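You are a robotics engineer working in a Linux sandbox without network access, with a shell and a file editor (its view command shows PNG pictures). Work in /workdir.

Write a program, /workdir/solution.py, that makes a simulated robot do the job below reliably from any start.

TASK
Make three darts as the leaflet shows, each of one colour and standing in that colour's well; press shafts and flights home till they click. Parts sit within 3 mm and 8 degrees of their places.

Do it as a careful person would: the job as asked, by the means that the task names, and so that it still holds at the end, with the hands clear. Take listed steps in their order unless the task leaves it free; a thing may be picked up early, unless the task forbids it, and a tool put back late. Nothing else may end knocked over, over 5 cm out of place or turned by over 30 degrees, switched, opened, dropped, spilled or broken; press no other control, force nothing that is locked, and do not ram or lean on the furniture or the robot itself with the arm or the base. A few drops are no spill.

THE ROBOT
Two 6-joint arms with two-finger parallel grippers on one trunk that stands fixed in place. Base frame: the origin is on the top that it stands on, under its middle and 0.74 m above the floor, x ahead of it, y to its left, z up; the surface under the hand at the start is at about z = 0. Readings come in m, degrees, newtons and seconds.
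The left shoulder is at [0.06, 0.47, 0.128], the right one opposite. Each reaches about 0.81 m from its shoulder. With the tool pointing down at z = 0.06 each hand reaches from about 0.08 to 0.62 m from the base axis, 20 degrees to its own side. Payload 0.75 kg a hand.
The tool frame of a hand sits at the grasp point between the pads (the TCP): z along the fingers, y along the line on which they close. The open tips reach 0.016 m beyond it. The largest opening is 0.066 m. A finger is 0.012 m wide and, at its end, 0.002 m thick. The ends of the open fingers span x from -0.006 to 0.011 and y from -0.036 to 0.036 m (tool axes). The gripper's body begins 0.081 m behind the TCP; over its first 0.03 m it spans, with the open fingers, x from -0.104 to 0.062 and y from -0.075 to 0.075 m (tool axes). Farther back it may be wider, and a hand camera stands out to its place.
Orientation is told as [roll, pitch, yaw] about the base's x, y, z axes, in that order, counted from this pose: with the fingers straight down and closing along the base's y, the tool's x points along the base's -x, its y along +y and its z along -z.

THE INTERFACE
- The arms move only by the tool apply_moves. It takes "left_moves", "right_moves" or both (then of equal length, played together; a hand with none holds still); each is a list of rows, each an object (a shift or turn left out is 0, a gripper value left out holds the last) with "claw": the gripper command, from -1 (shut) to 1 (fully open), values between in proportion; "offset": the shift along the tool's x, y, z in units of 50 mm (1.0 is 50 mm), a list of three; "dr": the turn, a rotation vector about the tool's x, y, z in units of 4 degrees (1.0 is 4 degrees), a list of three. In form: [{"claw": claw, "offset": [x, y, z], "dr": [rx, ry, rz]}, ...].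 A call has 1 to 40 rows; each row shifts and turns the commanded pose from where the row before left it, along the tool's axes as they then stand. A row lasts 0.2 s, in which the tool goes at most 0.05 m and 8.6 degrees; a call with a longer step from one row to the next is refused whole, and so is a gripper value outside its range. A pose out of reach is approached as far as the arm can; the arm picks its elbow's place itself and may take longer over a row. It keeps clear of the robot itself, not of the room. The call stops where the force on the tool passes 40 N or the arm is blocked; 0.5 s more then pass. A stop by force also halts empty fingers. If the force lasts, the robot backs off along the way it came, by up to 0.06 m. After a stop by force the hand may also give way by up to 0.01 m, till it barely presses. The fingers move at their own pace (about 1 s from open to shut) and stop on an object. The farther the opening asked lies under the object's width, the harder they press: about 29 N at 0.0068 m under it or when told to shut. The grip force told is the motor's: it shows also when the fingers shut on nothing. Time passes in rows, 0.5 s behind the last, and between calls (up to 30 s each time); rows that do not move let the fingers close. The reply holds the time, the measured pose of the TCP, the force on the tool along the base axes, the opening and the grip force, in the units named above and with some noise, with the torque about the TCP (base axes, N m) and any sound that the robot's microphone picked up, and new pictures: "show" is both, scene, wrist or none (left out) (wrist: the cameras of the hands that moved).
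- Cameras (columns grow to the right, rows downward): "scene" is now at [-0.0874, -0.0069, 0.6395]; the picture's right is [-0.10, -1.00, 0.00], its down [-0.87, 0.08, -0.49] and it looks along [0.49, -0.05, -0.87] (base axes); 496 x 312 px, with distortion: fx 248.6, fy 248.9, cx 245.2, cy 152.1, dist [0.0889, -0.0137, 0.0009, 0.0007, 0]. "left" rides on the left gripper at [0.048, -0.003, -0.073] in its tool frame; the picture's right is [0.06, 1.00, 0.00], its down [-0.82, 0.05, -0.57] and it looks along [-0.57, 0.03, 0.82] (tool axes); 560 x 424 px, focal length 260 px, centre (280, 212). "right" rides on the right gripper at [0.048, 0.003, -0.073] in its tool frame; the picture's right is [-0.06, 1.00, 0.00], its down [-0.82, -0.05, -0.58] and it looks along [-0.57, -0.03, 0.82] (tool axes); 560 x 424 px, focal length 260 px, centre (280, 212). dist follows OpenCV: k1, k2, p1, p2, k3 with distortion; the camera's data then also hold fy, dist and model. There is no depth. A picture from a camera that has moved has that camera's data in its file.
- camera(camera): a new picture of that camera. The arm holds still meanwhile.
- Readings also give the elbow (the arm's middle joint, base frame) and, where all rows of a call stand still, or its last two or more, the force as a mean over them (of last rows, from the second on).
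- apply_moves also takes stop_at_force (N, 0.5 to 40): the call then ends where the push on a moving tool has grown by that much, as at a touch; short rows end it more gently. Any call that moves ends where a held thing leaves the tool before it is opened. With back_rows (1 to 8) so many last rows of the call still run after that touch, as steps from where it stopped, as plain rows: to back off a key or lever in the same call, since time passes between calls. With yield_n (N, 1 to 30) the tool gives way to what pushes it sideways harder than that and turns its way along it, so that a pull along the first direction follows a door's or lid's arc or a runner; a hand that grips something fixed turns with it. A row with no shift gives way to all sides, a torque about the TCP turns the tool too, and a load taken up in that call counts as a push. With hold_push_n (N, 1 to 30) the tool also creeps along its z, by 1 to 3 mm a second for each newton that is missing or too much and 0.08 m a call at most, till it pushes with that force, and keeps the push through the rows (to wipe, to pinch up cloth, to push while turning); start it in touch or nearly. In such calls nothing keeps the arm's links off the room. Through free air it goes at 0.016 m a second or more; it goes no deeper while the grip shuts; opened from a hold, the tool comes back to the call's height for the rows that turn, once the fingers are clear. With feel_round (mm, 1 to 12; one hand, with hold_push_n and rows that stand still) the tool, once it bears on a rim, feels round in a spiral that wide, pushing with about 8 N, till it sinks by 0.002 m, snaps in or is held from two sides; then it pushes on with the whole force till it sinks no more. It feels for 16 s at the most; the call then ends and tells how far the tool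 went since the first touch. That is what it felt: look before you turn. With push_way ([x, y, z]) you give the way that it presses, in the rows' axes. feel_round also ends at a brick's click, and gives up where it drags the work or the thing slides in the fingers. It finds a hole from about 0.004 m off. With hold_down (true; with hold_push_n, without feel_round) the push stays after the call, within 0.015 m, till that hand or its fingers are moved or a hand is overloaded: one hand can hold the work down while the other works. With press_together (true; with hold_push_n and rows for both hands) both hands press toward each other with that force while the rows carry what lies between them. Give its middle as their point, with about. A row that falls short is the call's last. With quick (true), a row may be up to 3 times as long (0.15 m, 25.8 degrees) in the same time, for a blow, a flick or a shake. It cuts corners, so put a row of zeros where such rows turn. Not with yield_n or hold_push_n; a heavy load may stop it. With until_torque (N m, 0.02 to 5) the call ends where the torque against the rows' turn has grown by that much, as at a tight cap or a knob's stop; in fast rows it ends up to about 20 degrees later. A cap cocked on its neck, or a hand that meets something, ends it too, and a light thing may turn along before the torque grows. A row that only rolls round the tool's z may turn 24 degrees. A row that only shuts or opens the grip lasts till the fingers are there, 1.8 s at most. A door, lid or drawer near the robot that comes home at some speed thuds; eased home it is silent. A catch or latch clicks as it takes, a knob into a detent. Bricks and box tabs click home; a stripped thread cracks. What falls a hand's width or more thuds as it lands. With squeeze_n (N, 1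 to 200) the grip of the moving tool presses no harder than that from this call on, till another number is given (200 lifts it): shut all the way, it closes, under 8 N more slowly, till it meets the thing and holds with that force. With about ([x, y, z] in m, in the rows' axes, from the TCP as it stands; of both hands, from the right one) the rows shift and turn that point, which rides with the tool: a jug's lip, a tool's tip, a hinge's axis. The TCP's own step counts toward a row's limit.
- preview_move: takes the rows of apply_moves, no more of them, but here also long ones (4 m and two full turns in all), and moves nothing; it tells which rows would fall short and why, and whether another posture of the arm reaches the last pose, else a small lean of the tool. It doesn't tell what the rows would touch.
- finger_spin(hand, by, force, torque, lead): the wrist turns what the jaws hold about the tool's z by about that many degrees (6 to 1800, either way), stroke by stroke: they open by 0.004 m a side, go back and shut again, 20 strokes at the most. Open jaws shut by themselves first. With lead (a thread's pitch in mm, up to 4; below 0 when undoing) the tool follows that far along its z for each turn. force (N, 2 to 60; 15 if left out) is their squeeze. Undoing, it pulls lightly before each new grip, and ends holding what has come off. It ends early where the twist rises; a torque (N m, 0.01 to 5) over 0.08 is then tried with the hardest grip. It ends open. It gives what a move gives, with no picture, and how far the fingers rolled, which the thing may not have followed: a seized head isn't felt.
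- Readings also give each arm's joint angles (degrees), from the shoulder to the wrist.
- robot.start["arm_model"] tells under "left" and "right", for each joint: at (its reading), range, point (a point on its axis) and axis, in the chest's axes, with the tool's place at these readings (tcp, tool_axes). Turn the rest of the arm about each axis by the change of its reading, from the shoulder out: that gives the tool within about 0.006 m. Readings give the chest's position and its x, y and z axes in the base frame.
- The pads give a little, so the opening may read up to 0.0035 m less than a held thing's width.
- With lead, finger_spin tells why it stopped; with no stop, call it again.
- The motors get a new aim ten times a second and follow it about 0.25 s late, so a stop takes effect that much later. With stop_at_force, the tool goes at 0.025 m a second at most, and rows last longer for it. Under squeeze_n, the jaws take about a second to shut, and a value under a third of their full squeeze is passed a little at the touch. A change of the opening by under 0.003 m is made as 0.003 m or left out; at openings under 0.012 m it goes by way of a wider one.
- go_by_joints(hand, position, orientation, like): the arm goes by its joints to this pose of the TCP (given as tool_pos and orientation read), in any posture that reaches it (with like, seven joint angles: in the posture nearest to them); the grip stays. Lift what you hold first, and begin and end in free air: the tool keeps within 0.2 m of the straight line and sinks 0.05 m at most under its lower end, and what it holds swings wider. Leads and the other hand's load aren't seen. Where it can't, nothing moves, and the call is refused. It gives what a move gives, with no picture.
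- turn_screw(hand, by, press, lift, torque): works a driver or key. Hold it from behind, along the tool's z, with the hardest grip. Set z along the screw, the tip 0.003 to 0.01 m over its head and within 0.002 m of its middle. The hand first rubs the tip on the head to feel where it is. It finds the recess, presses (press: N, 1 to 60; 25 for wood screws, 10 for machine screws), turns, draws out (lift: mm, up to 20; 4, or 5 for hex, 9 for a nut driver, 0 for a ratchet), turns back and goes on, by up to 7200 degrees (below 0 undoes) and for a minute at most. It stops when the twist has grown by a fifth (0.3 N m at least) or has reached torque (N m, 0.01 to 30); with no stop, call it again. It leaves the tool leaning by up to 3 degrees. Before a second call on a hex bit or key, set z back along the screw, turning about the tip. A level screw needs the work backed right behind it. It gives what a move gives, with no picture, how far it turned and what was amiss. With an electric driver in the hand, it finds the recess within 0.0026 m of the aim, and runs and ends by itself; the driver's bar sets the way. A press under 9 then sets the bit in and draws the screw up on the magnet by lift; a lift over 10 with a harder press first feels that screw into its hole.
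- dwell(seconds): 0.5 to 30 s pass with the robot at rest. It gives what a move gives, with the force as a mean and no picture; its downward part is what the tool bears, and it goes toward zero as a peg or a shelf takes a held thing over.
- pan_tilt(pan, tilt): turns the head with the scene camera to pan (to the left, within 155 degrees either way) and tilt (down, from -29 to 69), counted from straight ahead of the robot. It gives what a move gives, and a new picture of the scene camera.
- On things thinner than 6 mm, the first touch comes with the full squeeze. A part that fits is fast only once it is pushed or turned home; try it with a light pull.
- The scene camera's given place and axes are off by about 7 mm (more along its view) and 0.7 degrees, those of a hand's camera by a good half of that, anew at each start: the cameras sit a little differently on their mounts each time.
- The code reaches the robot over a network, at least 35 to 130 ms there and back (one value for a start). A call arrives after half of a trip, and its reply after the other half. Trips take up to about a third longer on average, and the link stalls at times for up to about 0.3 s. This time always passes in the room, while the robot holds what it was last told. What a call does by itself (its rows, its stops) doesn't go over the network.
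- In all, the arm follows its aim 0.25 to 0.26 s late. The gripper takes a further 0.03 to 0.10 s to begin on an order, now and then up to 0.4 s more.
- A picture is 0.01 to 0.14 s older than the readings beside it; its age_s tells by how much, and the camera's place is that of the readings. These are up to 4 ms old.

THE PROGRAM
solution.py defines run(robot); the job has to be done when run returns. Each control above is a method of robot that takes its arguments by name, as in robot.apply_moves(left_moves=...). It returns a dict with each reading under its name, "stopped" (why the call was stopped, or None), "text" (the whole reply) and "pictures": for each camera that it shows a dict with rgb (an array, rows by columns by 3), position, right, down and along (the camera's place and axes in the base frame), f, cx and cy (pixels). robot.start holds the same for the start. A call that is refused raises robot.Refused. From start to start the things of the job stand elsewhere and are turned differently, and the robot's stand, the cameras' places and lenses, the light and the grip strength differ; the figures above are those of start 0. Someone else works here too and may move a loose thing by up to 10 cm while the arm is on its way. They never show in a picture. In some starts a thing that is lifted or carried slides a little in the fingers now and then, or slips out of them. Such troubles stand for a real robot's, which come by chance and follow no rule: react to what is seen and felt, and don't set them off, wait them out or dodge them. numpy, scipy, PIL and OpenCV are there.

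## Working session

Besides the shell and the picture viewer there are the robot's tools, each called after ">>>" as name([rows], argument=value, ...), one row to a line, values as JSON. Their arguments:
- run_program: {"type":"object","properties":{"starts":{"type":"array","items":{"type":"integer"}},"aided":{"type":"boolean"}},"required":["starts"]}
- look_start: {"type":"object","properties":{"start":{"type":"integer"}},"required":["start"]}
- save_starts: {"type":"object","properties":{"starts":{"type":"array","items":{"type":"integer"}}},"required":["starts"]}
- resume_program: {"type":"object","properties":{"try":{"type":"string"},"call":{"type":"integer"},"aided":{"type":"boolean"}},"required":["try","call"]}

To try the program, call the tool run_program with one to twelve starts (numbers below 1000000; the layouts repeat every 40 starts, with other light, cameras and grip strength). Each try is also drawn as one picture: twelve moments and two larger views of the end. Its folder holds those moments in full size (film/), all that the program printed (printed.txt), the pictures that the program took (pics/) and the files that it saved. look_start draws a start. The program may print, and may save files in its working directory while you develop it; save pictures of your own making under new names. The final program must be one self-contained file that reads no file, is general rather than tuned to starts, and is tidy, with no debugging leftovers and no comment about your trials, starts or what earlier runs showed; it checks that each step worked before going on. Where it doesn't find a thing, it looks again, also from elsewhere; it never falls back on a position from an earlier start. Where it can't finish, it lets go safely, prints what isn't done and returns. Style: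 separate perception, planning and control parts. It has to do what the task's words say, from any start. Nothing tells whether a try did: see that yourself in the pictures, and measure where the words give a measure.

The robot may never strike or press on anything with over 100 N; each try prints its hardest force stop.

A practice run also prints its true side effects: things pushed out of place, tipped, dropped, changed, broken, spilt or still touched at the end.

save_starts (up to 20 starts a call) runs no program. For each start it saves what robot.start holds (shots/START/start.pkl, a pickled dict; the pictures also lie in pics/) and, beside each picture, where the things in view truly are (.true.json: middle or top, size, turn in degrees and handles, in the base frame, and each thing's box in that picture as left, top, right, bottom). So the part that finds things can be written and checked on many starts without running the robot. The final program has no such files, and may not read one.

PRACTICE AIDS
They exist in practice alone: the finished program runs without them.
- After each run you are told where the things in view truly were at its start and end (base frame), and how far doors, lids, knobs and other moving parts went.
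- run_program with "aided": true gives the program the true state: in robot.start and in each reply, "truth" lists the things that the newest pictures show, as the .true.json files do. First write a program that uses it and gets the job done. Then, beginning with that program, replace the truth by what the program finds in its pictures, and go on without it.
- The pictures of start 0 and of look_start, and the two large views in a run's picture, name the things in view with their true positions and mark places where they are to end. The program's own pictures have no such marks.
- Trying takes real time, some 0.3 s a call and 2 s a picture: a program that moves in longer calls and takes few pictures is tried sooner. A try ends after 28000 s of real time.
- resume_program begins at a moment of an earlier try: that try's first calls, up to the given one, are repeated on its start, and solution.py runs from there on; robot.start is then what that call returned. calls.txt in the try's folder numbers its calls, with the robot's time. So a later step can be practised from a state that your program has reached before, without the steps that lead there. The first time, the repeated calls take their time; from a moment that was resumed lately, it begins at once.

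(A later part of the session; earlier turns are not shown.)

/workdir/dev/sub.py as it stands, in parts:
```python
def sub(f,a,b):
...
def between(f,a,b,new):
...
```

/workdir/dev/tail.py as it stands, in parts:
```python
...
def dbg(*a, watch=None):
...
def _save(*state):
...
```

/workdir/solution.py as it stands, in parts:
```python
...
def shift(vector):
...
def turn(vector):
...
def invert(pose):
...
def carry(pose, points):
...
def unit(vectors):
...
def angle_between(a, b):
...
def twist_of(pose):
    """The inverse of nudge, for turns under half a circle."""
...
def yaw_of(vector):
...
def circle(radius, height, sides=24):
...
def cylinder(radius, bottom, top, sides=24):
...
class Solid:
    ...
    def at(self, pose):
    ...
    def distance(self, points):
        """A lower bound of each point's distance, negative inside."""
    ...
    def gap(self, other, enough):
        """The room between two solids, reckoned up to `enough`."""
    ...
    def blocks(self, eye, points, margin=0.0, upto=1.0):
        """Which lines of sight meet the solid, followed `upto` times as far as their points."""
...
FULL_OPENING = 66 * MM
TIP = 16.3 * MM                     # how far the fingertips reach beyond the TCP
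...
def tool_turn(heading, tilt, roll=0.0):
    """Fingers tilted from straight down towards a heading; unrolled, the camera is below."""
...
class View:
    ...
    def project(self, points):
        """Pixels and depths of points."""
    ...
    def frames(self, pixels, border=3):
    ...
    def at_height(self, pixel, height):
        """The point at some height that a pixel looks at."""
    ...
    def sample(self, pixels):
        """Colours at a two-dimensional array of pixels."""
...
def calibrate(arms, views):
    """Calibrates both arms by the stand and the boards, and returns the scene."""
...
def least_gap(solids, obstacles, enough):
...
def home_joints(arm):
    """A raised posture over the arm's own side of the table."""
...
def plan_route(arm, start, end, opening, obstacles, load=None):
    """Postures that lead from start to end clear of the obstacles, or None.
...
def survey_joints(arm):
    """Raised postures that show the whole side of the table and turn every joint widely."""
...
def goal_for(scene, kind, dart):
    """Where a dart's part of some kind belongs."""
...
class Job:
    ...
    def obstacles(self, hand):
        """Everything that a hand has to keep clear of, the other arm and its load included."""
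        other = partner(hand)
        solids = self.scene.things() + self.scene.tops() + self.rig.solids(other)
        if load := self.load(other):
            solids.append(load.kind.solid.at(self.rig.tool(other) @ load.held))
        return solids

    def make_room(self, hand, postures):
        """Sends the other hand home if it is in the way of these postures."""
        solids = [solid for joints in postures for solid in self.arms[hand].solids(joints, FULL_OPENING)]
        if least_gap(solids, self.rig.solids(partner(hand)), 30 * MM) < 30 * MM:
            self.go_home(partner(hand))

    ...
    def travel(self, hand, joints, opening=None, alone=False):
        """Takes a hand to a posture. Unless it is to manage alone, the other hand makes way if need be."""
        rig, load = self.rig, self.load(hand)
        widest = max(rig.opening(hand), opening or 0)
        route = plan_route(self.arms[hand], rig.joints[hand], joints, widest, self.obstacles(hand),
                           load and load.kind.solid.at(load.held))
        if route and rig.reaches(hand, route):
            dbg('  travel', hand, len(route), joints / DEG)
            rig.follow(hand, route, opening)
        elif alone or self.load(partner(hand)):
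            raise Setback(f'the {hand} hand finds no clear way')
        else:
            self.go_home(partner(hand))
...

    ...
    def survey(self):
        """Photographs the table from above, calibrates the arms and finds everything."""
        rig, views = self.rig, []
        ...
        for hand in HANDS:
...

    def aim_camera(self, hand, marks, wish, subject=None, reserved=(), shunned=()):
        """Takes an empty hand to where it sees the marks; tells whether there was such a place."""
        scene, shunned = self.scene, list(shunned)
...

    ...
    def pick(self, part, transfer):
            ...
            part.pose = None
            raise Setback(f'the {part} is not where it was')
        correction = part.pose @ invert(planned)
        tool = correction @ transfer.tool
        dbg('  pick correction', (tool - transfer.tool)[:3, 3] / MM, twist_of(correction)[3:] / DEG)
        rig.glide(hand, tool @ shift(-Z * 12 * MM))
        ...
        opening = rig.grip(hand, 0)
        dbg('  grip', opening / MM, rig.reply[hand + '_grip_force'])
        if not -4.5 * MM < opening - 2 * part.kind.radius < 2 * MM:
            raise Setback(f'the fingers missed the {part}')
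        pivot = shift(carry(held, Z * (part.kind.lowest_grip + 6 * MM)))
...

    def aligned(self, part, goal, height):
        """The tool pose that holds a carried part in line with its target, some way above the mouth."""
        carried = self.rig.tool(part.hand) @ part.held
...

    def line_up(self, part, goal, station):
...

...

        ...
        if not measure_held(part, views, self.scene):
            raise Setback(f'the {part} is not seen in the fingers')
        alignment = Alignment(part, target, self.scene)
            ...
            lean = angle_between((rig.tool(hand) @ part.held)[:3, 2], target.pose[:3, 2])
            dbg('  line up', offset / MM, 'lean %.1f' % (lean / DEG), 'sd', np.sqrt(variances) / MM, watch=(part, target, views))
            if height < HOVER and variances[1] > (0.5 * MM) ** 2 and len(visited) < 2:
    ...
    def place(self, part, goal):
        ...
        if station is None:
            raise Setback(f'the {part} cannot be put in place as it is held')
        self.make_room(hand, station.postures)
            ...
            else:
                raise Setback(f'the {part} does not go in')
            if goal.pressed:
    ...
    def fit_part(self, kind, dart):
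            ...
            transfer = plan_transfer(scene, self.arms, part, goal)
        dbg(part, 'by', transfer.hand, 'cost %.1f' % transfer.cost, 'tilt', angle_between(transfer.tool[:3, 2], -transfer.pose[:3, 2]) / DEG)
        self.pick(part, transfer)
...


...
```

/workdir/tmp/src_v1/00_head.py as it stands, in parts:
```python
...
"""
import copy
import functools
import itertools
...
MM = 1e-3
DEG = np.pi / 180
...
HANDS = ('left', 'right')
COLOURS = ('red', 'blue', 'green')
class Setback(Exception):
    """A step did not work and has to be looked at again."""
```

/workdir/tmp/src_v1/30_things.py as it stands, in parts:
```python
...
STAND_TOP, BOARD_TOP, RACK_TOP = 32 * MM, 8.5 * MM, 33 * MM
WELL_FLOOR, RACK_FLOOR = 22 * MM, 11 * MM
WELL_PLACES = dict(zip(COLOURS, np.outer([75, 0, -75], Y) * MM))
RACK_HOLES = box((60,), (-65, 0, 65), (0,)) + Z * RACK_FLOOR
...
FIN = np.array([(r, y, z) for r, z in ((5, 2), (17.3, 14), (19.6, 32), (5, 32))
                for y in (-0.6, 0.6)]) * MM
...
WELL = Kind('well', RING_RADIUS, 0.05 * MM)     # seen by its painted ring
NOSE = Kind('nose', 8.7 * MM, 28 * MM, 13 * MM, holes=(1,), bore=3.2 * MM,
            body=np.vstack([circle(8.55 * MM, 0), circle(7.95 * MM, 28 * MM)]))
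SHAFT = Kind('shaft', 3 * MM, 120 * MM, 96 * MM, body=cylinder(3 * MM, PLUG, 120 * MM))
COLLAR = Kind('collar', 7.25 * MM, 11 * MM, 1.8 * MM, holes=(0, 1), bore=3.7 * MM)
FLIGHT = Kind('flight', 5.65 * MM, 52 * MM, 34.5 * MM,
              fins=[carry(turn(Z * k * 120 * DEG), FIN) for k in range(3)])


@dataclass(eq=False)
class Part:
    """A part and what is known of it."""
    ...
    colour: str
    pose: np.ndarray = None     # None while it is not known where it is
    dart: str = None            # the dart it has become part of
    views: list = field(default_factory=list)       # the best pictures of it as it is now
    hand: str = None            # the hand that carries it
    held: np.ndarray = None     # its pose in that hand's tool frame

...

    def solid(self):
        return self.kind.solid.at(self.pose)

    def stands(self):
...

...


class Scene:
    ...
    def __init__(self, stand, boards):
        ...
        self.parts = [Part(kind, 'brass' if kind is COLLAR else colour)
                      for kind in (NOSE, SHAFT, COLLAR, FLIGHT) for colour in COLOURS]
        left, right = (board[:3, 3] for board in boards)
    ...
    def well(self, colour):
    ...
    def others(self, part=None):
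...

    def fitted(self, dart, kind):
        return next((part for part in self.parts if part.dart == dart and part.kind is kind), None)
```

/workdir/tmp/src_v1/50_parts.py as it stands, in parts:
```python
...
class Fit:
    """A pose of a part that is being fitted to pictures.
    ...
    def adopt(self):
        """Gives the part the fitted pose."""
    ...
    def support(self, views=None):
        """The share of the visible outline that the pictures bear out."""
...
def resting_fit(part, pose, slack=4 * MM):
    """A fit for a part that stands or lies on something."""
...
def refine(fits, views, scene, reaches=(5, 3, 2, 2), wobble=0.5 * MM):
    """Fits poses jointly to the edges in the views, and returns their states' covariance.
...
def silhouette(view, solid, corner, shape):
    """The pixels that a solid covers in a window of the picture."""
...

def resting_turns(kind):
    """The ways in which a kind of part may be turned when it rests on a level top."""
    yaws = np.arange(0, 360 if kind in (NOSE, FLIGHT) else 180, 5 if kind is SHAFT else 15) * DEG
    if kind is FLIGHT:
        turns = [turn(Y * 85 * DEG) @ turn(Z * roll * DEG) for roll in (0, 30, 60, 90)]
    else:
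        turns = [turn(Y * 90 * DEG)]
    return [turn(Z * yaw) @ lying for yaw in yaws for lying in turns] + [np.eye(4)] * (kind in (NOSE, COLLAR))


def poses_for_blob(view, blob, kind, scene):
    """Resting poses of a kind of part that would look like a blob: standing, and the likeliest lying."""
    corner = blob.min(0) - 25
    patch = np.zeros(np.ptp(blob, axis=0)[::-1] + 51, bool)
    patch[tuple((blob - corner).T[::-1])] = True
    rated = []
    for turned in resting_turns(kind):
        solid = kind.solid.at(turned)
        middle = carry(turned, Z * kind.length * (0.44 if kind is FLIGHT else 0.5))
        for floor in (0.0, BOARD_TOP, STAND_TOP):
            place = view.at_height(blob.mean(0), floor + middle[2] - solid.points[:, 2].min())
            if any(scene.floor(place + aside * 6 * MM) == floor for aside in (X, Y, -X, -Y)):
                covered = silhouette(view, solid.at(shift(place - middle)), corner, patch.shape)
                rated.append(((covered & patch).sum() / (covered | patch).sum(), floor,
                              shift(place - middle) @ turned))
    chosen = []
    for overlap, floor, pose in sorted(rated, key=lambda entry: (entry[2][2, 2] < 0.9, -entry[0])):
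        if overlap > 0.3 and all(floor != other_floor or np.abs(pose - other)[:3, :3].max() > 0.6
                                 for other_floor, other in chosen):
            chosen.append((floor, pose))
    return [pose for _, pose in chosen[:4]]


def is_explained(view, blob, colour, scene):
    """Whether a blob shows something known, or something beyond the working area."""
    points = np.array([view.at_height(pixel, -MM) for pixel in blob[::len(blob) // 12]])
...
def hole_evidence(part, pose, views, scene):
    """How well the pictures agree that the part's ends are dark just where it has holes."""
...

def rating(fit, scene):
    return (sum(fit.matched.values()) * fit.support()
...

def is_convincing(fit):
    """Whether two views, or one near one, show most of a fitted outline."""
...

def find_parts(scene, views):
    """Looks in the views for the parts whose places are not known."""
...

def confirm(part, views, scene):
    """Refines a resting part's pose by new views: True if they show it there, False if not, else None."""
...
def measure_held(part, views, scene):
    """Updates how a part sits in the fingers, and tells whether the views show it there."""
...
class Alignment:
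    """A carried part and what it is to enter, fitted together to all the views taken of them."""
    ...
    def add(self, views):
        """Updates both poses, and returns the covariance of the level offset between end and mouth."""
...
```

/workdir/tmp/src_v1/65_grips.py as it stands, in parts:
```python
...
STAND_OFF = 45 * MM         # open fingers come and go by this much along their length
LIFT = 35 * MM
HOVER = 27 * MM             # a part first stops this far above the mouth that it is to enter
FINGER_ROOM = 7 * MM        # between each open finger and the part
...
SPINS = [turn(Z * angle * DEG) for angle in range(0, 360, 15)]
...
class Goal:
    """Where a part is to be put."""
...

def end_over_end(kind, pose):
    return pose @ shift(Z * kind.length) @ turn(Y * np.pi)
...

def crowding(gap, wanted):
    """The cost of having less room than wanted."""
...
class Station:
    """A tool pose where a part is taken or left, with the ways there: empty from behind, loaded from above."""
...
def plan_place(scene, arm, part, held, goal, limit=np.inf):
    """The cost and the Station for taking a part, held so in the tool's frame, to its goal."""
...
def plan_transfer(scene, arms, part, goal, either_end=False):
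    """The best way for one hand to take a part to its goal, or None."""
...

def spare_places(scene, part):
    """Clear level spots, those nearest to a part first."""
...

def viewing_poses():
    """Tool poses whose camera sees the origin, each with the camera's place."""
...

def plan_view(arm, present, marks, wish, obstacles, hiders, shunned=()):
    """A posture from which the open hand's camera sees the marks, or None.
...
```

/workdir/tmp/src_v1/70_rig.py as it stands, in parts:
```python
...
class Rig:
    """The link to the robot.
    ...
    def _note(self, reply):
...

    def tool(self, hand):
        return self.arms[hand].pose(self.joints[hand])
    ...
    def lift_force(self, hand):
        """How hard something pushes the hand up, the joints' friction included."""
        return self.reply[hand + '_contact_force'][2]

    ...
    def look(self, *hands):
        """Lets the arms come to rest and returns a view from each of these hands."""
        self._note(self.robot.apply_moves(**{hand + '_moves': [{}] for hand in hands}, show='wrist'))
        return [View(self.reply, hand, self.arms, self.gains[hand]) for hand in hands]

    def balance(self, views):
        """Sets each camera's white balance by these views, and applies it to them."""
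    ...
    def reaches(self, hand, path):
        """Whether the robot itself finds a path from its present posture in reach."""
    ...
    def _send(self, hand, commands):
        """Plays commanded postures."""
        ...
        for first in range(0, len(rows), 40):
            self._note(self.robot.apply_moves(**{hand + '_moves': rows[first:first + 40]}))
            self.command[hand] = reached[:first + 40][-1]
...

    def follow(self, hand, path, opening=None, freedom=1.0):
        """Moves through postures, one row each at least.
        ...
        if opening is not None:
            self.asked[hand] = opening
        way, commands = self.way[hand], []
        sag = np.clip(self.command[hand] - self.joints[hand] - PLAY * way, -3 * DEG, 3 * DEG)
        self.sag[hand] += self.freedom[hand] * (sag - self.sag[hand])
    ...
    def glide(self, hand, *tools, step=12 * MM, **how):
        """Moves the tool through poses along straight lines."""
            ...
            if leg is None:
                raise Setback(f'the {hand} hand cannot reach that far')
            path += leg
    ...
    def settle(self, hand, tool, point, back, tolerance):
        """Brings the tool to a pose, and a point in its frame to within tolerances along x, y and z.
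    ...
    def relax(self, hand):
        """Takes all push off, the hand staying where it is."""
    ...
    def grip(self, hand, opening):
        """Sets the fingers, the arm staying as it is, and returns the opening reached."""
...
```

```bash
cd /workdir && cat > tmp/e.py <<'EOF'
from sub import *
f='src/30_things.py'
sub(f, """    pose: np.ndarray = None     # None while it is not known where it is
""", """    pose: np.ndarray = None     # None while it is carried or missing
    last: np.ndarray = None     # the point where a missing part was last
""")
sub(f, """    def solid(self):
        return self.kind.solid.at(self.pose)
""", """    def lose(self, point):
        self.last, self.pose, self.dart, self.hand, self.views = point, None, None, None, []

    def solid(self):
        return self.kind.solid.at(self.pose)
""")
sub(f, """              fins=[carry(turn(Z * k * 120 * DEG), FIN) for k in range(3)])
""", """              fins=[carry(turn(Z * k * 120 * DEG), FIN) for k in range(3)])

# The leaflet's order. Each kind goes into or over another, and this far past its top.
STEPS = {NOSE: (WELL, 10 * MM), SHAFT: (NOSE, 14 * MM), COLLAR: (SHAFT, 106 * MM), FLIGHT: (SHAFT, 16 * MM)}
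""")
sub(f, "WELL_FLOOR, RACK_FLOOR = 22 * MM, 11 * MM\n", "RACK_FLOOR = 11 * MM\n")
sub(f, "for kind in (NOSE, SHAFT, COLLAR, FLIGHT) for colour", "for kind in STEPS for colour")
between(f, "    def fitted(self", None, '''    def fitted(self, dart, kind):
        """A dart's part of some kind, or None while it has none."""
        if kind is WELL:
            return self.well(dart)
        return next((part for part in self.parts if part.dart == dart and part.kind is kind), None)

    def wanted(self, dart):
        """The kind of part that a dart needs next, or None once it is whole."""
        return next((kind for kind in STEPS if not self.fitted(dart, kind)), None)

    def seat(self, dart):
        """Where a dart's next part belongs."""
        host, depth = STEPS[self.wanted(dart)]
        return self.fitted(dart, host).pose @ shift(Z * (host.length - depth))


''')

f='src/50_parts.py'
between(f, "def resting_turns(", "def is_explained(", '''def resting_turns(kind):
    """The ways in which a kind of part may be turned when it rests on a level top."""
    yaws = np.arange(0, 180 if kind is COLLAR else 360, 5 if kind is SHAFT else 15) * DEG
    if kind is FLIGHT:
        lying = [turn(Y * 85 * DEG) @ turn(Z * roll * DEG) for roll in (0, 30, 60, 90)]
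    else:
        lying = [turn(Y * 90 * DEG)]
    standing = {NOSE: [np.eye(4), turn(Y * np.pi)], COLLAR: [np.eye(4)]}.get(kind, [])
    return [turn(Z * yaw) @ turned for yaw in yaws for turned in lying] + standing


def poses_for_blob(view, blob, kind, scene):
    """Resting poses of a kind of part that would look like a blob: standing, and the likeliest lying."""
    corner = blob.min(0) - 25
    patch = np.zeros(np.ptp(blob, axis=0)[::-1] + 51, bool)
    patch[tuple((blob - corner).T[::-1])] = True
    rated = []
    for turned in resting_turns(kind):
        solid = kind.painted.at(turned)
        middle = carry(turned, Z * (0.44 * kind.length if kind is FLIGHT else kind.painted.centre[2]))
        for floor in (0.0, BOARD_TOP, STAND_TOP):
            place = view.at_height(blob.mean(0), floor + middle[2] - solid.points[:, 2].min())
            if any(scene.floor(place + aside * 6 * MM) == floor for aside in (X, Y, -X, -Y)):
                covered = silhouette(view, solid.at(shift(place - middle)), corner, patch.shape)
                rated.append(((covered & patch).sum() / (covered | patch).sum(), floor,
                              shift(place - middle) @ turned))
    chosen = []
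    for overlap, floor, pose in sorted(rated, key=lambda entry: (abs(entry[2][2, 2]) < 0.9, -entry[0])):
        if overlap > 0.3 and all(floor != other_floor or np.abs(pose - other)[:3, :3].max() > 0.6
                                 for other_floor, other in chosen):
            chosen.append((floor, pose))
    return [pose for _, pose in chosen[:6 if kind is NOSE else 4]]


''')
between(f, "def rating(", "def is_convincing(", '''def plug_evidence(pose, views):
    """How well the pictures agree that a shaft's lower end is the dark one."""
    points = carry(pose, np.outer(np.array([3, 6, 9, 123, 126, 129]) * MM, Z))
    evidence = 0.0
    for view in views:
        pixels = view.project(points)[0]
        if view.frames(pixels).all() and not any(solid.blocks(view.eye, points).any() for solid in view.hands):
            plug, beyond = np.log(view.sample(pixels.reshape(2, 3, 2)).mean((1, 2)) + 6)
            evidence += np.clip(beyond - plug, -0.5, 0.5)
    return evidence


def rating(fit, scene):
    part, pose, views = fit.part, fit.pose(), list(fit.outline)
    ends = 4 * plug_evidence(pose, views) if part.kind is SHAFT else hole_evidence(part, pose, views, scene)
    return sum(fit.matched.values()) * fit.support() + 8 * ends


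''')
between(f, "def find_parts(", "def confirm(", '''def seat_fits(part, seat):
    """Fits for a part that is in its seat, or cocked there."""
    leans = [0 * Z, *circle(18 * DEG, 0, 6)] if part.kind is NOSE else [0 * Z]
    spins = (0, 30, 60, 90) if part.kind is FLIGHT else (0,)
    spread = np.array([2 * MM, 2 * MM, 3 * MM, 3 * DEG, 3 * DEG, 15 * DEG if part.kind is FLIGHT else 1e-6])
    return [Fit(part, seat @ turn(lean) @ turn(Z * spin * DEG), shift(seat[:3, 3]), spread)
            for lean in leans for spin in spins]


def is_seated(pose, seat):
    return (np.linalg.norm((pose - seat)[:3, 3] * (1, 1, 0.7)) < 4 * MM
            and angle_between(pose[:3, 2], seat[:3, 2]) < 8 * DEG)


def find_parts(scene, views):
    """Looks in the views for the missing parts: in the rack, in a seat where they were last, or anywhere."""
    def accept(fits, source=None):
        for fit in fits:
            if source:
                refine([fit], [source], scene, (4, 3))
            if not source or fit.support() > 0.35:
                refine([fit], views, scene)
        best = max(fits, key=lambda fit: rating(fit, scene), default=None)
        found = best is not None and is_convincing(best)
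        if found:
            best.adopt()
        return found

    for part, dart in itertools.product(scene.missing(), COLOURS):
        if part.pose is None and part.colour in (dart, 'brass') and scene.wanted(dart) is part.kind:
            seat = scene.seat(dart)
            if part.last is not None and np.linalg.norm((part.last - seat[:3, 3])[:2]) < 30 * MM:
                if accept(seat_fits(part, seat)) and is_seated(part.pose, seat):
                    part.dart, part.pose = dart, seat @ turn(Z * yaw_of((invert(seat) @ part.pose)[:, 0]))
    for part in scene.missing():
        if part.kind is SHAFT:
            accept([resting_fit(part, scene.boards[0] @ shift(hole), 1.5 * MM) for hole in RACK_HOLES])
    for colour in (*COLOURS, 'brass'):
        blobs = [(view, blob) for view in views for blob in view.blobs(colour)
                 if view.frames(blob, 1).all()]
        for view, blob in sorted(blobs, key=lambda entry: -len(entry[1])):
            missing = {part.kind: part for part in scene.missing() if part.colour == colour}
            if missing and not is_explained(view, blob, colour, scene):
                accept([resting_fit(part, pose) for part in missing.values()
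                        for pose in poses_for_blob(view, blob, part.kind, scene)], view)


''')

f='src/65_grips.py'
sub(f, '''def end_over_end(kind, pose):''', '''def goal_for(scene, dart):
    """The Goal of a dart's next part."""
    kind = scene.wanted(dart)
    host, depth = STEPS[kind]
    return Goal([scene.seat(dart) @ spin for spin in SPINS], depth, scene.fitted(dart, host),
                kind in (SHAFT, FLIGHT), (0, 18 * MM, 36 * MM) if kind is COLLAR else (0,))


def resting_goal(kind, turns, spot):
    """The Goal of resting on a spot, turned in any of these ways."""
    solids = [kind.solid.at(pose) for pose in turns]
    return Goal([shift(spot - np.r_[solid.centre[:2], solid.points[:, 2].min() - 0.5 * MM]) @ pose
                 for pose, solid in zip(turns, solids)])


def end_over_end(kind, pose):''')
between(f, "def spare_places(", "def viewing_poses(", '''def spare_places(scene, arm, part, near):
    """Clear level spots that are handy for an arm, the roomiest and nearest to a point first."""
    things = scene.things(part)
    spots = []
    for x, y in itertools.product(np.arange(0.14, 0.45, 0.025), np.arange(-0.4, 0.41, 0.025)):
        spot = np.array([x, y, scene.floor((x, y))])
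        room = min(thing.distance(spot[None] + Z * 10 * MM)[0] for thing in things + scene.tops()[:1])
        if (room > 0.04 and 0.3 < np.linalg.norm(spot - arm.shoulder) < 0.48
                and all(scene.floor(spot + aside) == spot[2] for aside in circle(0.035, 0, 8))):
            spots.append((np.linalg.norm(spot - near) - 2 * min(room, 0.08), spot))
    return [spot for _, spot in sorted(spots, key=lambda entry: entry[0])]


def plan_detour(scene, arms, part, goal):
    """A Transfer that puts a part down where it is better placed for its goal, and that Goal; or None."""
    kind, present = part.kind, part.pose
    upright = part.stands() and kind.holes and (kind is COLLAR or present[2, 2] > 0)
    for arm in sorted(arms.values(), key=lambda arm: np.linalg.norm(arm.shoulder - present[:3, 3])):
        spots = spare_places(scene, arm, part, part.point(0.5))
        for spot, aside in itertools.product(spots[:12:4], (0, 40 * DEG, -40 * DEG)):
            inward = turn(Z * (yaw_of(arm.shoulder - spot) + aside))
            if upright:
                turns = SPINS
            elif kind is FLIGHT and not part.stands():
                turns = [inward @ turn(Z * -yaw_of(present[:, 2])) @ present]
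            else:
                turns = [inward @ turn(Y * 90 * DEG) @ spin for spin in SPINS]
            spare = resting_goal(kind, turns, spot)
            first = plan_transfer(scene, arms, part, spare, either_end=True)
            if first:
                part.pose = spare.poses[0]
                second = plan_transfer(scene, arms, part, goal)
                part.pose = present
                if second and second.cost < 8:
                    return first, spare
    return None


def plan_set_down(scene, arm, part, tool):
    """The Goal for leaving a carried part on a clear spot, as it was picked up or as it hangs; or None."""
    hanging = tool @ part.held
    plumb = tool_turn(0, 0) @ part.held
    for spot in spare_places(scene, arm, part, hanging[:3, 3])[:12:2]:
        goal = resting_goal(part.kind, [spin @ pose for spin in SPINS[::2] for pose in (hanging, plumb)], spot)
        if plan_place(scene, arm, part, part.held, goal)[1]:
            return goal
    return None


''')
sub(f, "as it was picked up or as it hangs", "as it hangs or with the hand plumb")

f='src/70_rig.py'
sub(f, """        self._note(self.robot.apply_moves(**{hand + '_moves': [{}] for hand in hands}, show='wrist'))
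""", """        self._play({hand: [{}] for hand in hands}, show='wrist')
""")
sub(f, """    def tool(self, hand):""", '''    def _play(self, rows, **options):
        """One call of apply_moves with rows for each hand."""
        try:
            self._note(self.robot.apply_moves(**{hand + '_moves': rows[hand] for hand in rows}, **options))
        except self.robot.Refused as refusal:
            raise Setback(f'a move was refused: {refusal}') from None
        if self.reply['stopped']:
            for hand in rows:
                self.command[hand] = self.aim[hand] = self.joints[hand]
                self.freedom[hand] = 0
            raise Setback(f'a move was stopped: {self.reply["stopped"]}')

    def tool(self, hand):''')
between(f, "            self._note(self.robot.apply_moves(**{hand + '_moves': rows[first", "    def follow(", '''            self._play({hand: rows[first:first + 40]})
            self.command[hand] = reached[:first + 40][-1]

''')
EOF
PYTHONPATH=dev python tmp/e.py
cat > src/80_job.py <<'EOF'
# =============================================================================
# The job
# =============================================================================

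ATTEMPTS = 8        # at each step of each dart


def partner(hand):
    return HANDS[1 - HANDS.index(hand)]


def fills(part, opening):
    """Whether shut fingers with this opening have the part between them."""
    return -4.5 * MM < opening - 2 * part.kind.radius < 2 * MM


class Job:
    def __init__(self, robot):
        self.rig = Rig(robot)
        self.arms = self.rig.arms
        self.scene = None

    # ---- getting about ----

    def load(self, hand):
        return next((part for part in self.scene.parts if part.hand == hand), None)

    def carried(self, part):
        return self.rig.tool(part.hand) @ part.held

    def free_hands(self, point):
        """The empty hands, the nearer to a point first."""
        return sorted((hand for hand in HANDS if not self.load(hand)),
                      key=lambda hand: np.linalg.norm(self.arms[hand].shoulder - point))

    def obstacles(self, hand):
        """Everything that a hand has to keep clear of, the other arm and its load included."""
        solids = self.scene.things() + self.scene.tops() + self.rig.solids(partner(hand))
        if load := self.load(partner(hand)):
            solids.append(load.kind.solid.at(self.carried(load)))
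        return solids

    def make_room(self, hand, postures):
        """Sends the other hand home if it is in the way of these postures."""
        solids = [solid for joints in postures for solid in self.arms[hand].solids(joints, FULL_OPENING)]
        if least_gap(solids, self.rig.solids(partner(hand)), 30 * MM) < 30 * MM:
            self.go_home(partner(hand))

    def go_home(self, hand):
        self.travel(hand, home_joints(self.arms[hand]), alone=True)

    def travel(self, hand, joints, opening=None, alone=False):
        """Takes a hand to a posture. Unless it is to manage alone, the other hand makes way if need be."""
        rig, load = self.rig, self.load(hand)
        widest = max(rig.opening(hand), opening or 0)
        route = plan_route(self.arms[hand], rig.joints[hand], joints, widest, self.obstacles(hand),
                           load and load.kind.solid.at(load.held))
        if route and rig.reaches(hand, route):
            dbg('  travel', hand, len(route), joints / DEG)
            rig.follow(hand, route, opening)
        elif alone or self.load(partner(hand)):
            raise NoWay(f'the {hand} hand finds no clear way')
        else:
            self.go_home(partner(hand))
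            self.travel(hand, joints, opening, alone=True)

    # ---- looking ----

    def survey(self):
        """Photographs the table from above, calibrates the arms and finds everything."""
        rig, views = self.rig, []
        rig.follow('right', [home_joints(self.arms['right'])])
        for hand in HANDS:
            for joints in survey_joints(self.arms[hand]):
                if rig.reaches(hand, [joints]):
                    rig.follow(hand, [joints])
                    views += rig.look(hand)
        rig.balance(views)
        self.scene = calibrate(self.arms, views)
        find_parts(self.scene, views)

    def review(self):
        """Photographs the table again with the empty hands, and finds what has moved."""
        scene, views = self.scene, []
        for hand in self.free_hands(0 * Z):
            arm = self.arms[hand]
            for joints in survey_joints(arm):
                if least_gap(arm.solids(joints, FULL_OPENING), self.obstacles(hand), 30 * MM) >= 30 * MM:
                    with contextlib.suppress(NoWay):
                        self.travel(hand, joints, FULL_OPENING)
                        views += self.rig.look(hand)
        for part in scene.others():
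            loose = not part.dart or part.kind is NOSE and scene.wanted(part.dart) is SHAFT
            if views and loose and confirm(part, views, scene) is False:
                dbg('  review: gone', part)
                part.lose(part.point(0.5))
        find_parts(scene, views)

    def aim_camera(self, hand, marks, wish, subject=None, reserved=(), shunned=()):
        """Takes an empty hand to where it sees the marks; tells whether there was such a place."""
        scene, shunned = self.scene, list(shunned)
        hiders = scene.things(subject) + scene.tops(sunk=MM) + self.rig.solids(partner(hand))
        for _ in range(4):
            joints = plan_view(self.arms[hand], self.rig.joints[hand], marks, wish,
                               self.obstacles(hand) + list(reserved), hiders, shunned)
            if joints is None:
                break
            with contextlib.suppress(NoWay):
                self.travel(hand, joints, FULL_OPENING, alone=True)
                return True
            shunned.append(joints)
        return False

    def look_at(self, point, radius, wish, subject=None):
        """Views of a place from the nearest empty hand that can see it; none if neither can."""
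        for hand in self.free_hands(point):
            if self.aim_camera(hand, point + circle(radius, 0, 8), wish, subject):
                return self.rig.look(hand)
        return []

    def search(self, part, spots):
        """Looks at spots on the table, each from several sides, until a missing part is found."""
        for spot in spots:
            spot, views = np.r_[spot[:2], self.scene.floor(spot) + 25 * MM], []
            for dip in (65, 40, 40):
                if part.pose is None:
                    views += self.look_at(spot, 30 * MM, fresh_side(spot, views, dip * DEG, 0.24))
                    find_parts(self.scene, views)
                    dbg('  search', part, spot / MM, len(views), part.pose is not None and part.point(0.5) / MM, part.dart)

    def inspect(self, part):
        """Takes a close look along a lying part, to be sure of how it lies and which end is which."""
        point, views = part.point(0.5), part.views
        views = views + self.look_at(point, 10 * MM, end_on(part.pose[:3, 2]), part)
        part.lose(point)
        find_parts(self.scene, views)
        dbg('  inspect', part, part.pose is not None and part.pose[:3, 2], watch=(part, None, views[-1:]) if part.pose is not None else None)
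        if part.pose is None:
            raise Setback(f'the {part} is not where it was')

    # ---- taking and leaving ----

    def pick(self, part, transfer):
        rig, hand, planned = self.rig, transfer.hand, part.pose
        station = Station(self.arms[hand], transfer.tool, LIFT, 2 * part.kind.radius, transfer.opening)
        self.make_room(hand, station.postures)
        self.travel(hand, station.postures[1], transfer.opening)
        if not confirm(part, rig.look(hand), self.scene):
            part.lose(part.point(0.5))
            raise Setback(f'the {part} is not where it was')
        correction = part.pose @ invert(planned)
        tool = correction @ transfer.tool
        dbg('  pick correction', (tool - transfer.tool)[:3, 3] / MM, twist_of(correction)[3:] / DEG)
        rig.glide(hand, tool @ shift(-Z * 12 * MM))
        rig.settle(hand, tool, Z * TIP, -tool[:3, 2] * 8 * MM, 1.2 * MM)
        held = invert(rig.tool(hand)) @ correction @ transfer.pose
        part.lose(part.point(0.5))
        opening = rig.grip(hand, 0)
        dbg('  grip', opening / MM, rig.reply[hand + '_grip_force'])
        if not fills(part, opening):
            rig.grip(hand, transfer.opening)
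            raise Setback(f'the fingers missed the {part}')
        part.hand, part.held = hand, squared(part.kind, held)
        rig.glide(hand, shift(Z * LIFT) @ rig.tool(hand))

    def hover(self, part, goal):
        """Takes a carried part above its goal and returns the Station there."""
        _, station = plan_place(self.scene, self.arms[part.hand], part, part.held, goal)
        if station is None:
            raise Setback(f'the {part} cannot be put in place as it is held')
        self.make_room(part.hand, station.postures)
        self.travel(part.hand, station.postures[-1])
        return station

    def let_go(self, part):
        """Takes the push off, opens the fingers and draws them back. The part is then to be looked for."""
        rig, hand, point = self.rig, part.hand, self.carried(part)[:3, 3]
        rig.relax(hand)
        rig.grip(hand, 2 * part.kind.radius + FINGER_ROOM)
        part.lose(point)
        rig.glide(hand, rig.tool(hand) @ shift(-Z * STAND_OFF))

    def set_down(self, part, goal):
        """Leaves a carried part on a spare spot."""
        rig, hand = self.rig, part.hand
        station = self.hover(part, goal)
        rig.glide(hand, shift(Z * 8 * MM) @ station.tool)
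        rig.settle(hand, station.tool, part.held[:3, 3], Z * 6 * MM, 2 * MM)
        self.let_go(part)

    # ---- fitting ----

    def aligned(self, part, goal, height):
        """The tool pose that holds a carried part in line with its target, some way above the mouth."""
        mouth = goal.target.pose @ shift(Z * (goal.target.kind.length + height))
        spin = yaw_of((invert(mouth) @ self.carried(part))[:, 0])
        return mouth @ turn(Z * spin) @ invert(part.held)

    def depth(self, part, goal):
        """How far a carried part's lower end is past the mouth."""
        dbg('   in', (self.carried(part)[:3, 3] - goal.target.point(1)) / MM, self.rig.reply[part.hand + '_contact_force'], self.rig.reply.get('heard'))
        return (goal.target.point(1) - self.carried(part)[:3, 3]) @ goal.target.pose[:3, 2]

    def watch(self, part, goal, station, across, shunned):
        """Aims the empty hand's camera at a carried part and its mouth, at right angles to a direction."""
        target = goal.target
        reserved = [solid for joints in station.postures for solid in self.arms[part.hand].solids(joints, 0.03)]
        marks = np.vstack([carry(self.carried(part), cylinder(part.kind.radius, 0, 8 * MM, 6)),
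                           carry(target.pose, circle(target.kind.radius, target.kind.length, 12))])
        self.aim_camera(partner(part.hand), marks, side_on(across), target, reserved, shunned)

    def line_up(self, part, goal, shunned):
        """Brings a carried part just above its mouth by what both cameras see, and returns the Station.

        The watching hand keeps away from the `shunned` postures, and adds its own to them.
        """
        rig, hand, watcher, target = self.rig, part.hand, partner(part.hand), goal.target
        for _ in range(3):
            station, believed = self.hover(part, goal), part.held
            self.watch(part, goal, station, np.cross(rig.tool(hand)[:3, 1], Z), shunned)
            views = rig.look(hand, watcher)
            if not measure_held(part, views, self.scene):
                raise Setback(f'the {part} is not seen in the fingers')
            if angle_between(part.held[:3, 2], believed[:3, 2]) < 6 * DEG:
                break
        alignment, height, moves = Alignment(part, target, self.scene), HOVER, 0
        for _ in range(7):
            variances, directions = np.linalg.eigh(alignment.add(views))
            offset = self.carried(part)[:3, 3] - target.point(1)
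            lean = angle_between(self.carried(part)[:3, 2], target.pose[:3, 2])
            dbg('  line up', offset / MM, 'lean %.1f' % (lean / DEG), 'sd', np.sqrt(variances) / MM, watch=(part, target, views))
            if height < HOVER and variances[1] > (0.5 * MM) ** 2 and moves < 2:
                moves += 1
                shunned.append(rig.joints[watcher])
                self.watch(part, goal, station, directions[:, 1], shunned)
            elif height < HOVER and np.linalg.norm(offset[:2]) < 0.8 * MM and lean < 2.5 * DEG:
                break
            else:
                height = 4 * MM if lean < 5 * DEG else HOVER
                rig.settle(hand, self.aligned(part, goal, height), part.held[:3, 3], Z * 8 * MM,
                           np.array([0.55, 0.55, 2]) * MM)
            views = rig.look(hand, watcher)
        shunned.append(rig.joints[watcher])
        return station

    def lower(self, part, goal, drop):
        """Lowers a lined-up part by `drop` past the mouth, or until it meets resistance; returns its depth."""
        rig, hand, axis = self.rig, part.hand, goal.target.pose[:3, 2]
        start, free = rig.tool(hand), rig.lift_force(hand)
        first = depth = self.depth(part, goal)
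        aim = MM
        while aim < drop + 6 * MM and (depth < drop - 2 * MM or part.kind is not COLLAR):
            aim += np.clip(min(depth, (drop - depth) / 1.5), 3 * MM, 20 * MM)
            rig.glide(hand, shift(-axis * (aim - first)) @ start, step=max(2.5 * MM, depth / 5), freedom=0)
            depth = self.depth(part, goal)
            expected = goal.pressed or depth > drop - 4 * MM
            if rig.lift_force(hand) > free + (3.5 if expected else 6) or aim > depth + 7 * MM:
                break
        return depth

    def press(self, part, goal):
        """Pushes a part along its axis, ever harder while it is in its socket; tells whether it clicked."""
        rig, hand, axis = self.rig, part.hand, goal.target.pose[:3, 2]
        line, clicks = self.aligned(part, goal, 0), rig.clicks
        depth = self.depth(part, goal)
        for push in range(1, 11):
            rig.push(hand, shift(-axis * depth) @ line, -3 * axis)
            depth = self.depth(part, goal)
            astray = np.linalg.norm((shift(axis * depth) @ rig.tool(hand) - line)[:3, 3])
            jammed = push > 1 and depth < 4 * MM
            if rig.clicks > clicks or jammed or depth > goal.depth + 6 * MM or astray > 7 * MM:
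                break
        return rig.clicks > clicks

    def insert(self, part, dart):
        """Puts a carried part in its place on a dart, and makes sure that it is there."""
        rig, scene, hand, shunned = self.rig, self.scene, part.hand, []
        for _ in range(4):
            goal = goal_for(scene, dart)
            station = self.line_up(part, goal, shunned)
            _save(self, part, goal, station)
            drop = goal.depth - (station.tool @ part.held - goal.poses[0])[2, 3]
            depth = self.lower(part, goal, min(drop, goal.depth))
            clicked = goal.pressed and self.press(part, goal)
            if clicked or self.depth(part, goal) > min(0.6 * goal.depth, 15 * MM):
                break
            dbg('  JAM', part)
            self.withdraw(hand)
        else:
            raise Setback(f'the {part} does not go in')
        seated = scene.seat(dart)
        seated = seated @ turn(Z * yaw_of((invert(seated) @ self.carried(part))[:, 0]))
        self.let_go(part)
        if clicked:
            part.pose, part.dart = seated, dart
        else:
            views = rig.look(hand, partner(hand))
            find_parts(scene, views)
            self.search(part, [seated[:3, 3]])
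            dbg('  placed', part, part.dart, 'NOCLICK' * goal.pressed, watch=(part, goal.target, views))
        if scene.wanted(dart) is part.kind:
            raise Setback(f'the {part} did not end in its place')

    # ---- the steps ----

    def fetch(self, kind, dart):
        """Picks up a dart's next part, by way of a spare spot if it lies awkwardly, and returns it."""
        scene, goal = self.scene, goal_for(self.scene, dart)
        choice = [part for part in scene.parts
                  if part.kind is kind and not part.dart and part.colour in (dart, 'brass')]
        for _ in range(3):
            for part in choice:
                if part.pose is not None and not part.stands() and kind is not FLIGHT and not part.inspected:
                    self.inspect(part)
                    part.inspected = True
            plans = [(plan_transfer(scene, self.arms, part, goal), part)
                     for part in choice if part.pose is not None]
            if not plans:
                raise Setback(f'the {choice[0]} is not found')
            transfer, part = min(plans, key=lambda plan: plan[0].cost if plan[0] else np.inf)
            detour = (transfer is None or transfer.cost > 9) and plan_detour(scene, self.arms, part, goal)
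            if detour:
                dbg(part, 'DETOUR', transfer and transfer.cost)
                self.pick(part, detour[0])
                self.set_down(part, detour[1])
                self.search(part, [part.last])
            elif transfer:
                dbg(part, 'by', transfer.hand, 'cost %.1f' % transfer.cost, 'tilt', angle_between(transfer.tool[:3, 2], -transfer.pose[:3, 2]) / DEG)
                self.pick(part, transfer)
                return part
        raise Setback(f'no hand can take the {choice[0]} to its place')

    def withdraw(self, hand):
        """Draws a hand away from what it may touch: back if it is empty, up with its load."""
        rig, load = self.rig, self.load(hand)
        rig.relax(hand)
        if load and not fills(load, rig.opening(hand)):
            load.lose(self.carried(load)[:3, 3])
            print(f'The {load} has slipped out of the fingers.')
            load = None
        if load:
            solid = load.kind.solid.at(self.carried(load))
            tops = [other.point(1)[2] for other in self.scene.others() if other.solid().gap(solid, 5 * MM) < 5 * MM]
            move = Z * (max(tops + [solid.points[:, 2].min()]) + 15 * MM - solid.points[:, 2].min())
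        elif least_gap(rig.solids(hand), self.obstacles(hand), 15 * MM) < 15 * MM:
            move = -rig.tool(hand)[:3, 2] * STAND_OFF
        else:
            return
        with contextlib.suppress(NoWay):
            rig.glide(hand, shift(move) @ rig.tool(hand))

    def unload(self, hand):
        """Leaves what a hand carries on a clear spot."""
        if part := self.load(hand):
            goal = plan_set_down(self.scene, self.arms[hand], part, self.rig.tool(hand))
            if goal is None:
                raise Setback(f'there is no place to leave the {part}')
            self.set_down(part, goal)

    def recover(self, failures):
        """Gets clear after a setback and looks at how things now are."""
        scene = self.scene
        for hand in HANDS:
            self.withdraw(hand)
            if failures % 3 == 0:
                self.unload(hand)
        lost = scene.missing()
        for part in lost:
            if part.last is not None:
                self.search(part, [part.last])
        if not lost or scene.missing():
            self.review()
        for part in scene.missing() if failures > 1 else ():
            self.search(part, search_spots(scene.stand[:3, 3] if part.last is None else part.last))

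    def assemble(self):
        """Takes the leaflet's steps in order, each for all three darts."""
        scene, failures, troubled = self.scene, Counter(), 0
        while steps := [(kind, dart) for kind in STEPS for dart in COLOURS[::-1]
                        if scene.wanted(dart) is kind and failures[kind, dart] < ATTEMPTS]:
            kind, dart = steps[0]
            try:
                if troubled:
                    troubled, count = 0, troubled
                    self.recover(count)
                    continue
                _save(self)
                for hand in HANDS:
                    if (load := self.load(hand)) and (load.kind is not kind or load.colour not in (dart, 'brass')):
                        self.unload(hand)
                self.insert(self.load('left') or self.load('right') or self.fetch(kind, dart), dart)
            except Setback as setback:
                print(f'Setback with the {dart} dart: {setback}.')
                dbg('SETBACK', dart, kind.name, setback)
                failures[kind, dart] += 1
                troubled = failures[kind, dart]

    def finish(self):
        """Takes the hands clear, empty."""
        for hand in HANDS:
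            for action in (self.unload, self.go_home):
                try:
                    action(hand)
                except Setback as setback:
                    print(f'Setback at the end: {setback}.')


def run(robot):
    job = Job(robot)
    job.survey()
    job.assemble()
    job.finish()
    for dart in COLOURS:
        if kind := job.scene.wanted(dart):
            print(f'Not done: the {dart} dart still needs its {kind.name}.')
EOF
cat > tmp/e.py <<'EOF'
from sub import *
sub('src/00_head.py', "import copy\n", "import contextlib\nimport copy\n")
sub('src/00_head.py', '''looked at again."""
''', '''looked at again."""


class NoWay(Setback):
    """A move cannot be made, and nothing has moved."""
''')
sub('src/70_rig.py', "raise Setback(f'the {hand} hand cannot reach that far')", "raise NoWay(f'the {hand} hand cannot reach that far')")
sub('src/70_rig.py', """        self.asked[hand] = opening
        self._send(hand, [self.command[hand]])""", """        self.asked[hand] = opening
        self._send(hand, [self.command[hand]])
        self.freedom[hand] = 0""")
sub('src/30_things.py', """    hand: str = None            # the hand""", """    inspected: bool = False     # whether it has had a close look as it is now
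    hand: str = None            # the hand""")
sub('src/30_things.py', """        self.last, self.pose, self.dart, self.hand, self.views = point, None, None, None, []
""", """        self.pose = self.dart = self.hand = None
        self.last, self.views, self.inspected = point, [], False
""")
sub('src/65_grips.py', '''def crowding(gap, wanted):''', '''def squared(kind, held):
    """How a part sits in the tool's frame once the pads have drawn it into their middle plane."""
    pivot = shift(carry(held, Z * (kind.lowest_grip + 6 * MM)))
    righted = turn(np.cross(held[:3, 2], unit(held[:3, 2] * (1, 0, 1))))
    return shift(pivot[:3, 3] * (1, 0, 1)) @ righted @ invert(pivot) @ held


def crowding(gap, wanted):''')
sub('src/65_grips.py', '''def plan_view(arm, present''', '''def side_on(across):
    """The wish for a near, low view at right angles to a level direction."""
    return lambda eye: (4 * (unit(eye[:2]) @ unit(across[:2])) ** 2 + 3 * unit(eye)[2] ** 2
                        + (np.linalg.norm(eye) / 0.17) ** 2)


def end_on(axis):
    """The wish for a near view of either end of something that lies."""
    return lambda eye: 8 * (1 - abs(unit(eye) @ axis)) + 2 * (np.linalg.norm(eye) / 0.17) ** 2


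def fresh_side(spot, views, dip, distance):
    """The wish for a view of a spot from another side than that of earlier views."""
    return lambda eye: (8 * (unit(eye)[2] - np.sin(dip)) ** 2 + 8 * (np.linalg.norm(eye) / distance - 1) ** 2
                        + sum(4 * max(0.0, unit(eye) @ unit(view.eye - spot)) ** 4 for view in views))


def search_spots(near):
    """Spots all over the working area, the nearest to a point first."""
    spots = [np.array([x, y, 0]) for x in (0.08, 0.26, 0.44) for y in (-0.4, -0.2, 0, 0.2, 0.4)]
    return sorted(spots, key=lambda spot: np.linalg.norm(spot - near))


def plan_view(arm, present''')
EOF
PYTHONPATH=dev python tmp/e.py && dev/build.sh sol dev/tail.py && python -c "import solution" && python -m pyflakes solution.py 2>&1 | head; cd dev && python tparts.py ../runs/015_start{0,2,3,6,11} 2>&1 | tail -8
```

```text
python3.13: No module named pyflakes
5_start0 6.1s rN 0.9/91% h2.6| bN 3.0/98% h4.9| gN 1.8/95% h5.1| rS 1.4/95%| bS 2.0/97%| gS 1.5/98%| bC 1.1/85% h4.0| bC_ 1.8/85% h0.0| bC 1.7/83% h4.1| rF_ 4.0/80%| bF_ 4.1/90%| gF_ 4.4/90%| 
5_start2 6.0s rN 1.0/95% h2.7| bN_ 0.8/91% h0.2| gN 0.8/90% h2.4| rS 0.8/93%| bS 0.8/95%| gS 0.9/89%| bC_ 2.0/85% h0.9| bC 1.3/63% h2.4| bC 1.2/85% h3.9| rF_ 3.3/90%| bF_ 3.3/92%| gF_ 2.4/89%| 
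5_start3 6.0s rN 1.5/88% h2.6| bN 0.8/93% h4.7| gN_ 1.3/88% h0.0| rS 1.5/93%| bS 0.9/95%| gS 1.4/93%| bC 1.3/79% h1.9| bC_ 0.2/77% h0.7| bC 1.1/83% h3.9| rF_ 3.7/72%| bF_ 3.2/94%| gF_ 3.7/90%| 
5_start6 6.0s rN 1.9/98% h4.9| bN_ 1.4/97% h0.9| gN 1.8/90% h1.9| rS 1.3/90%| bS 1.1/97%| gS 1.0/98%| bC_ 1.6/84% h0.0| bC 0.9/86% h2.6| bC 1.9/93% h2.5| rF_ 3.6/89%| bF_ 3.8/90%| gF_ 3.8/87%| 
_start11 6.4s rN 0.7/93% h2.8| bN_ 0.8/78% h0.2| gN 0.8/89% h3.7| rS 1.9/95%| bS 0.7/95%| gS 1.1/91%| bC 1.3/79% h2.9| bC 1.3/93% h3.1| bC 1.7/67% h4.3| rF_ 3.4/91%| bF_ 3.3/90%| gF_ 5.3/78%| 
```

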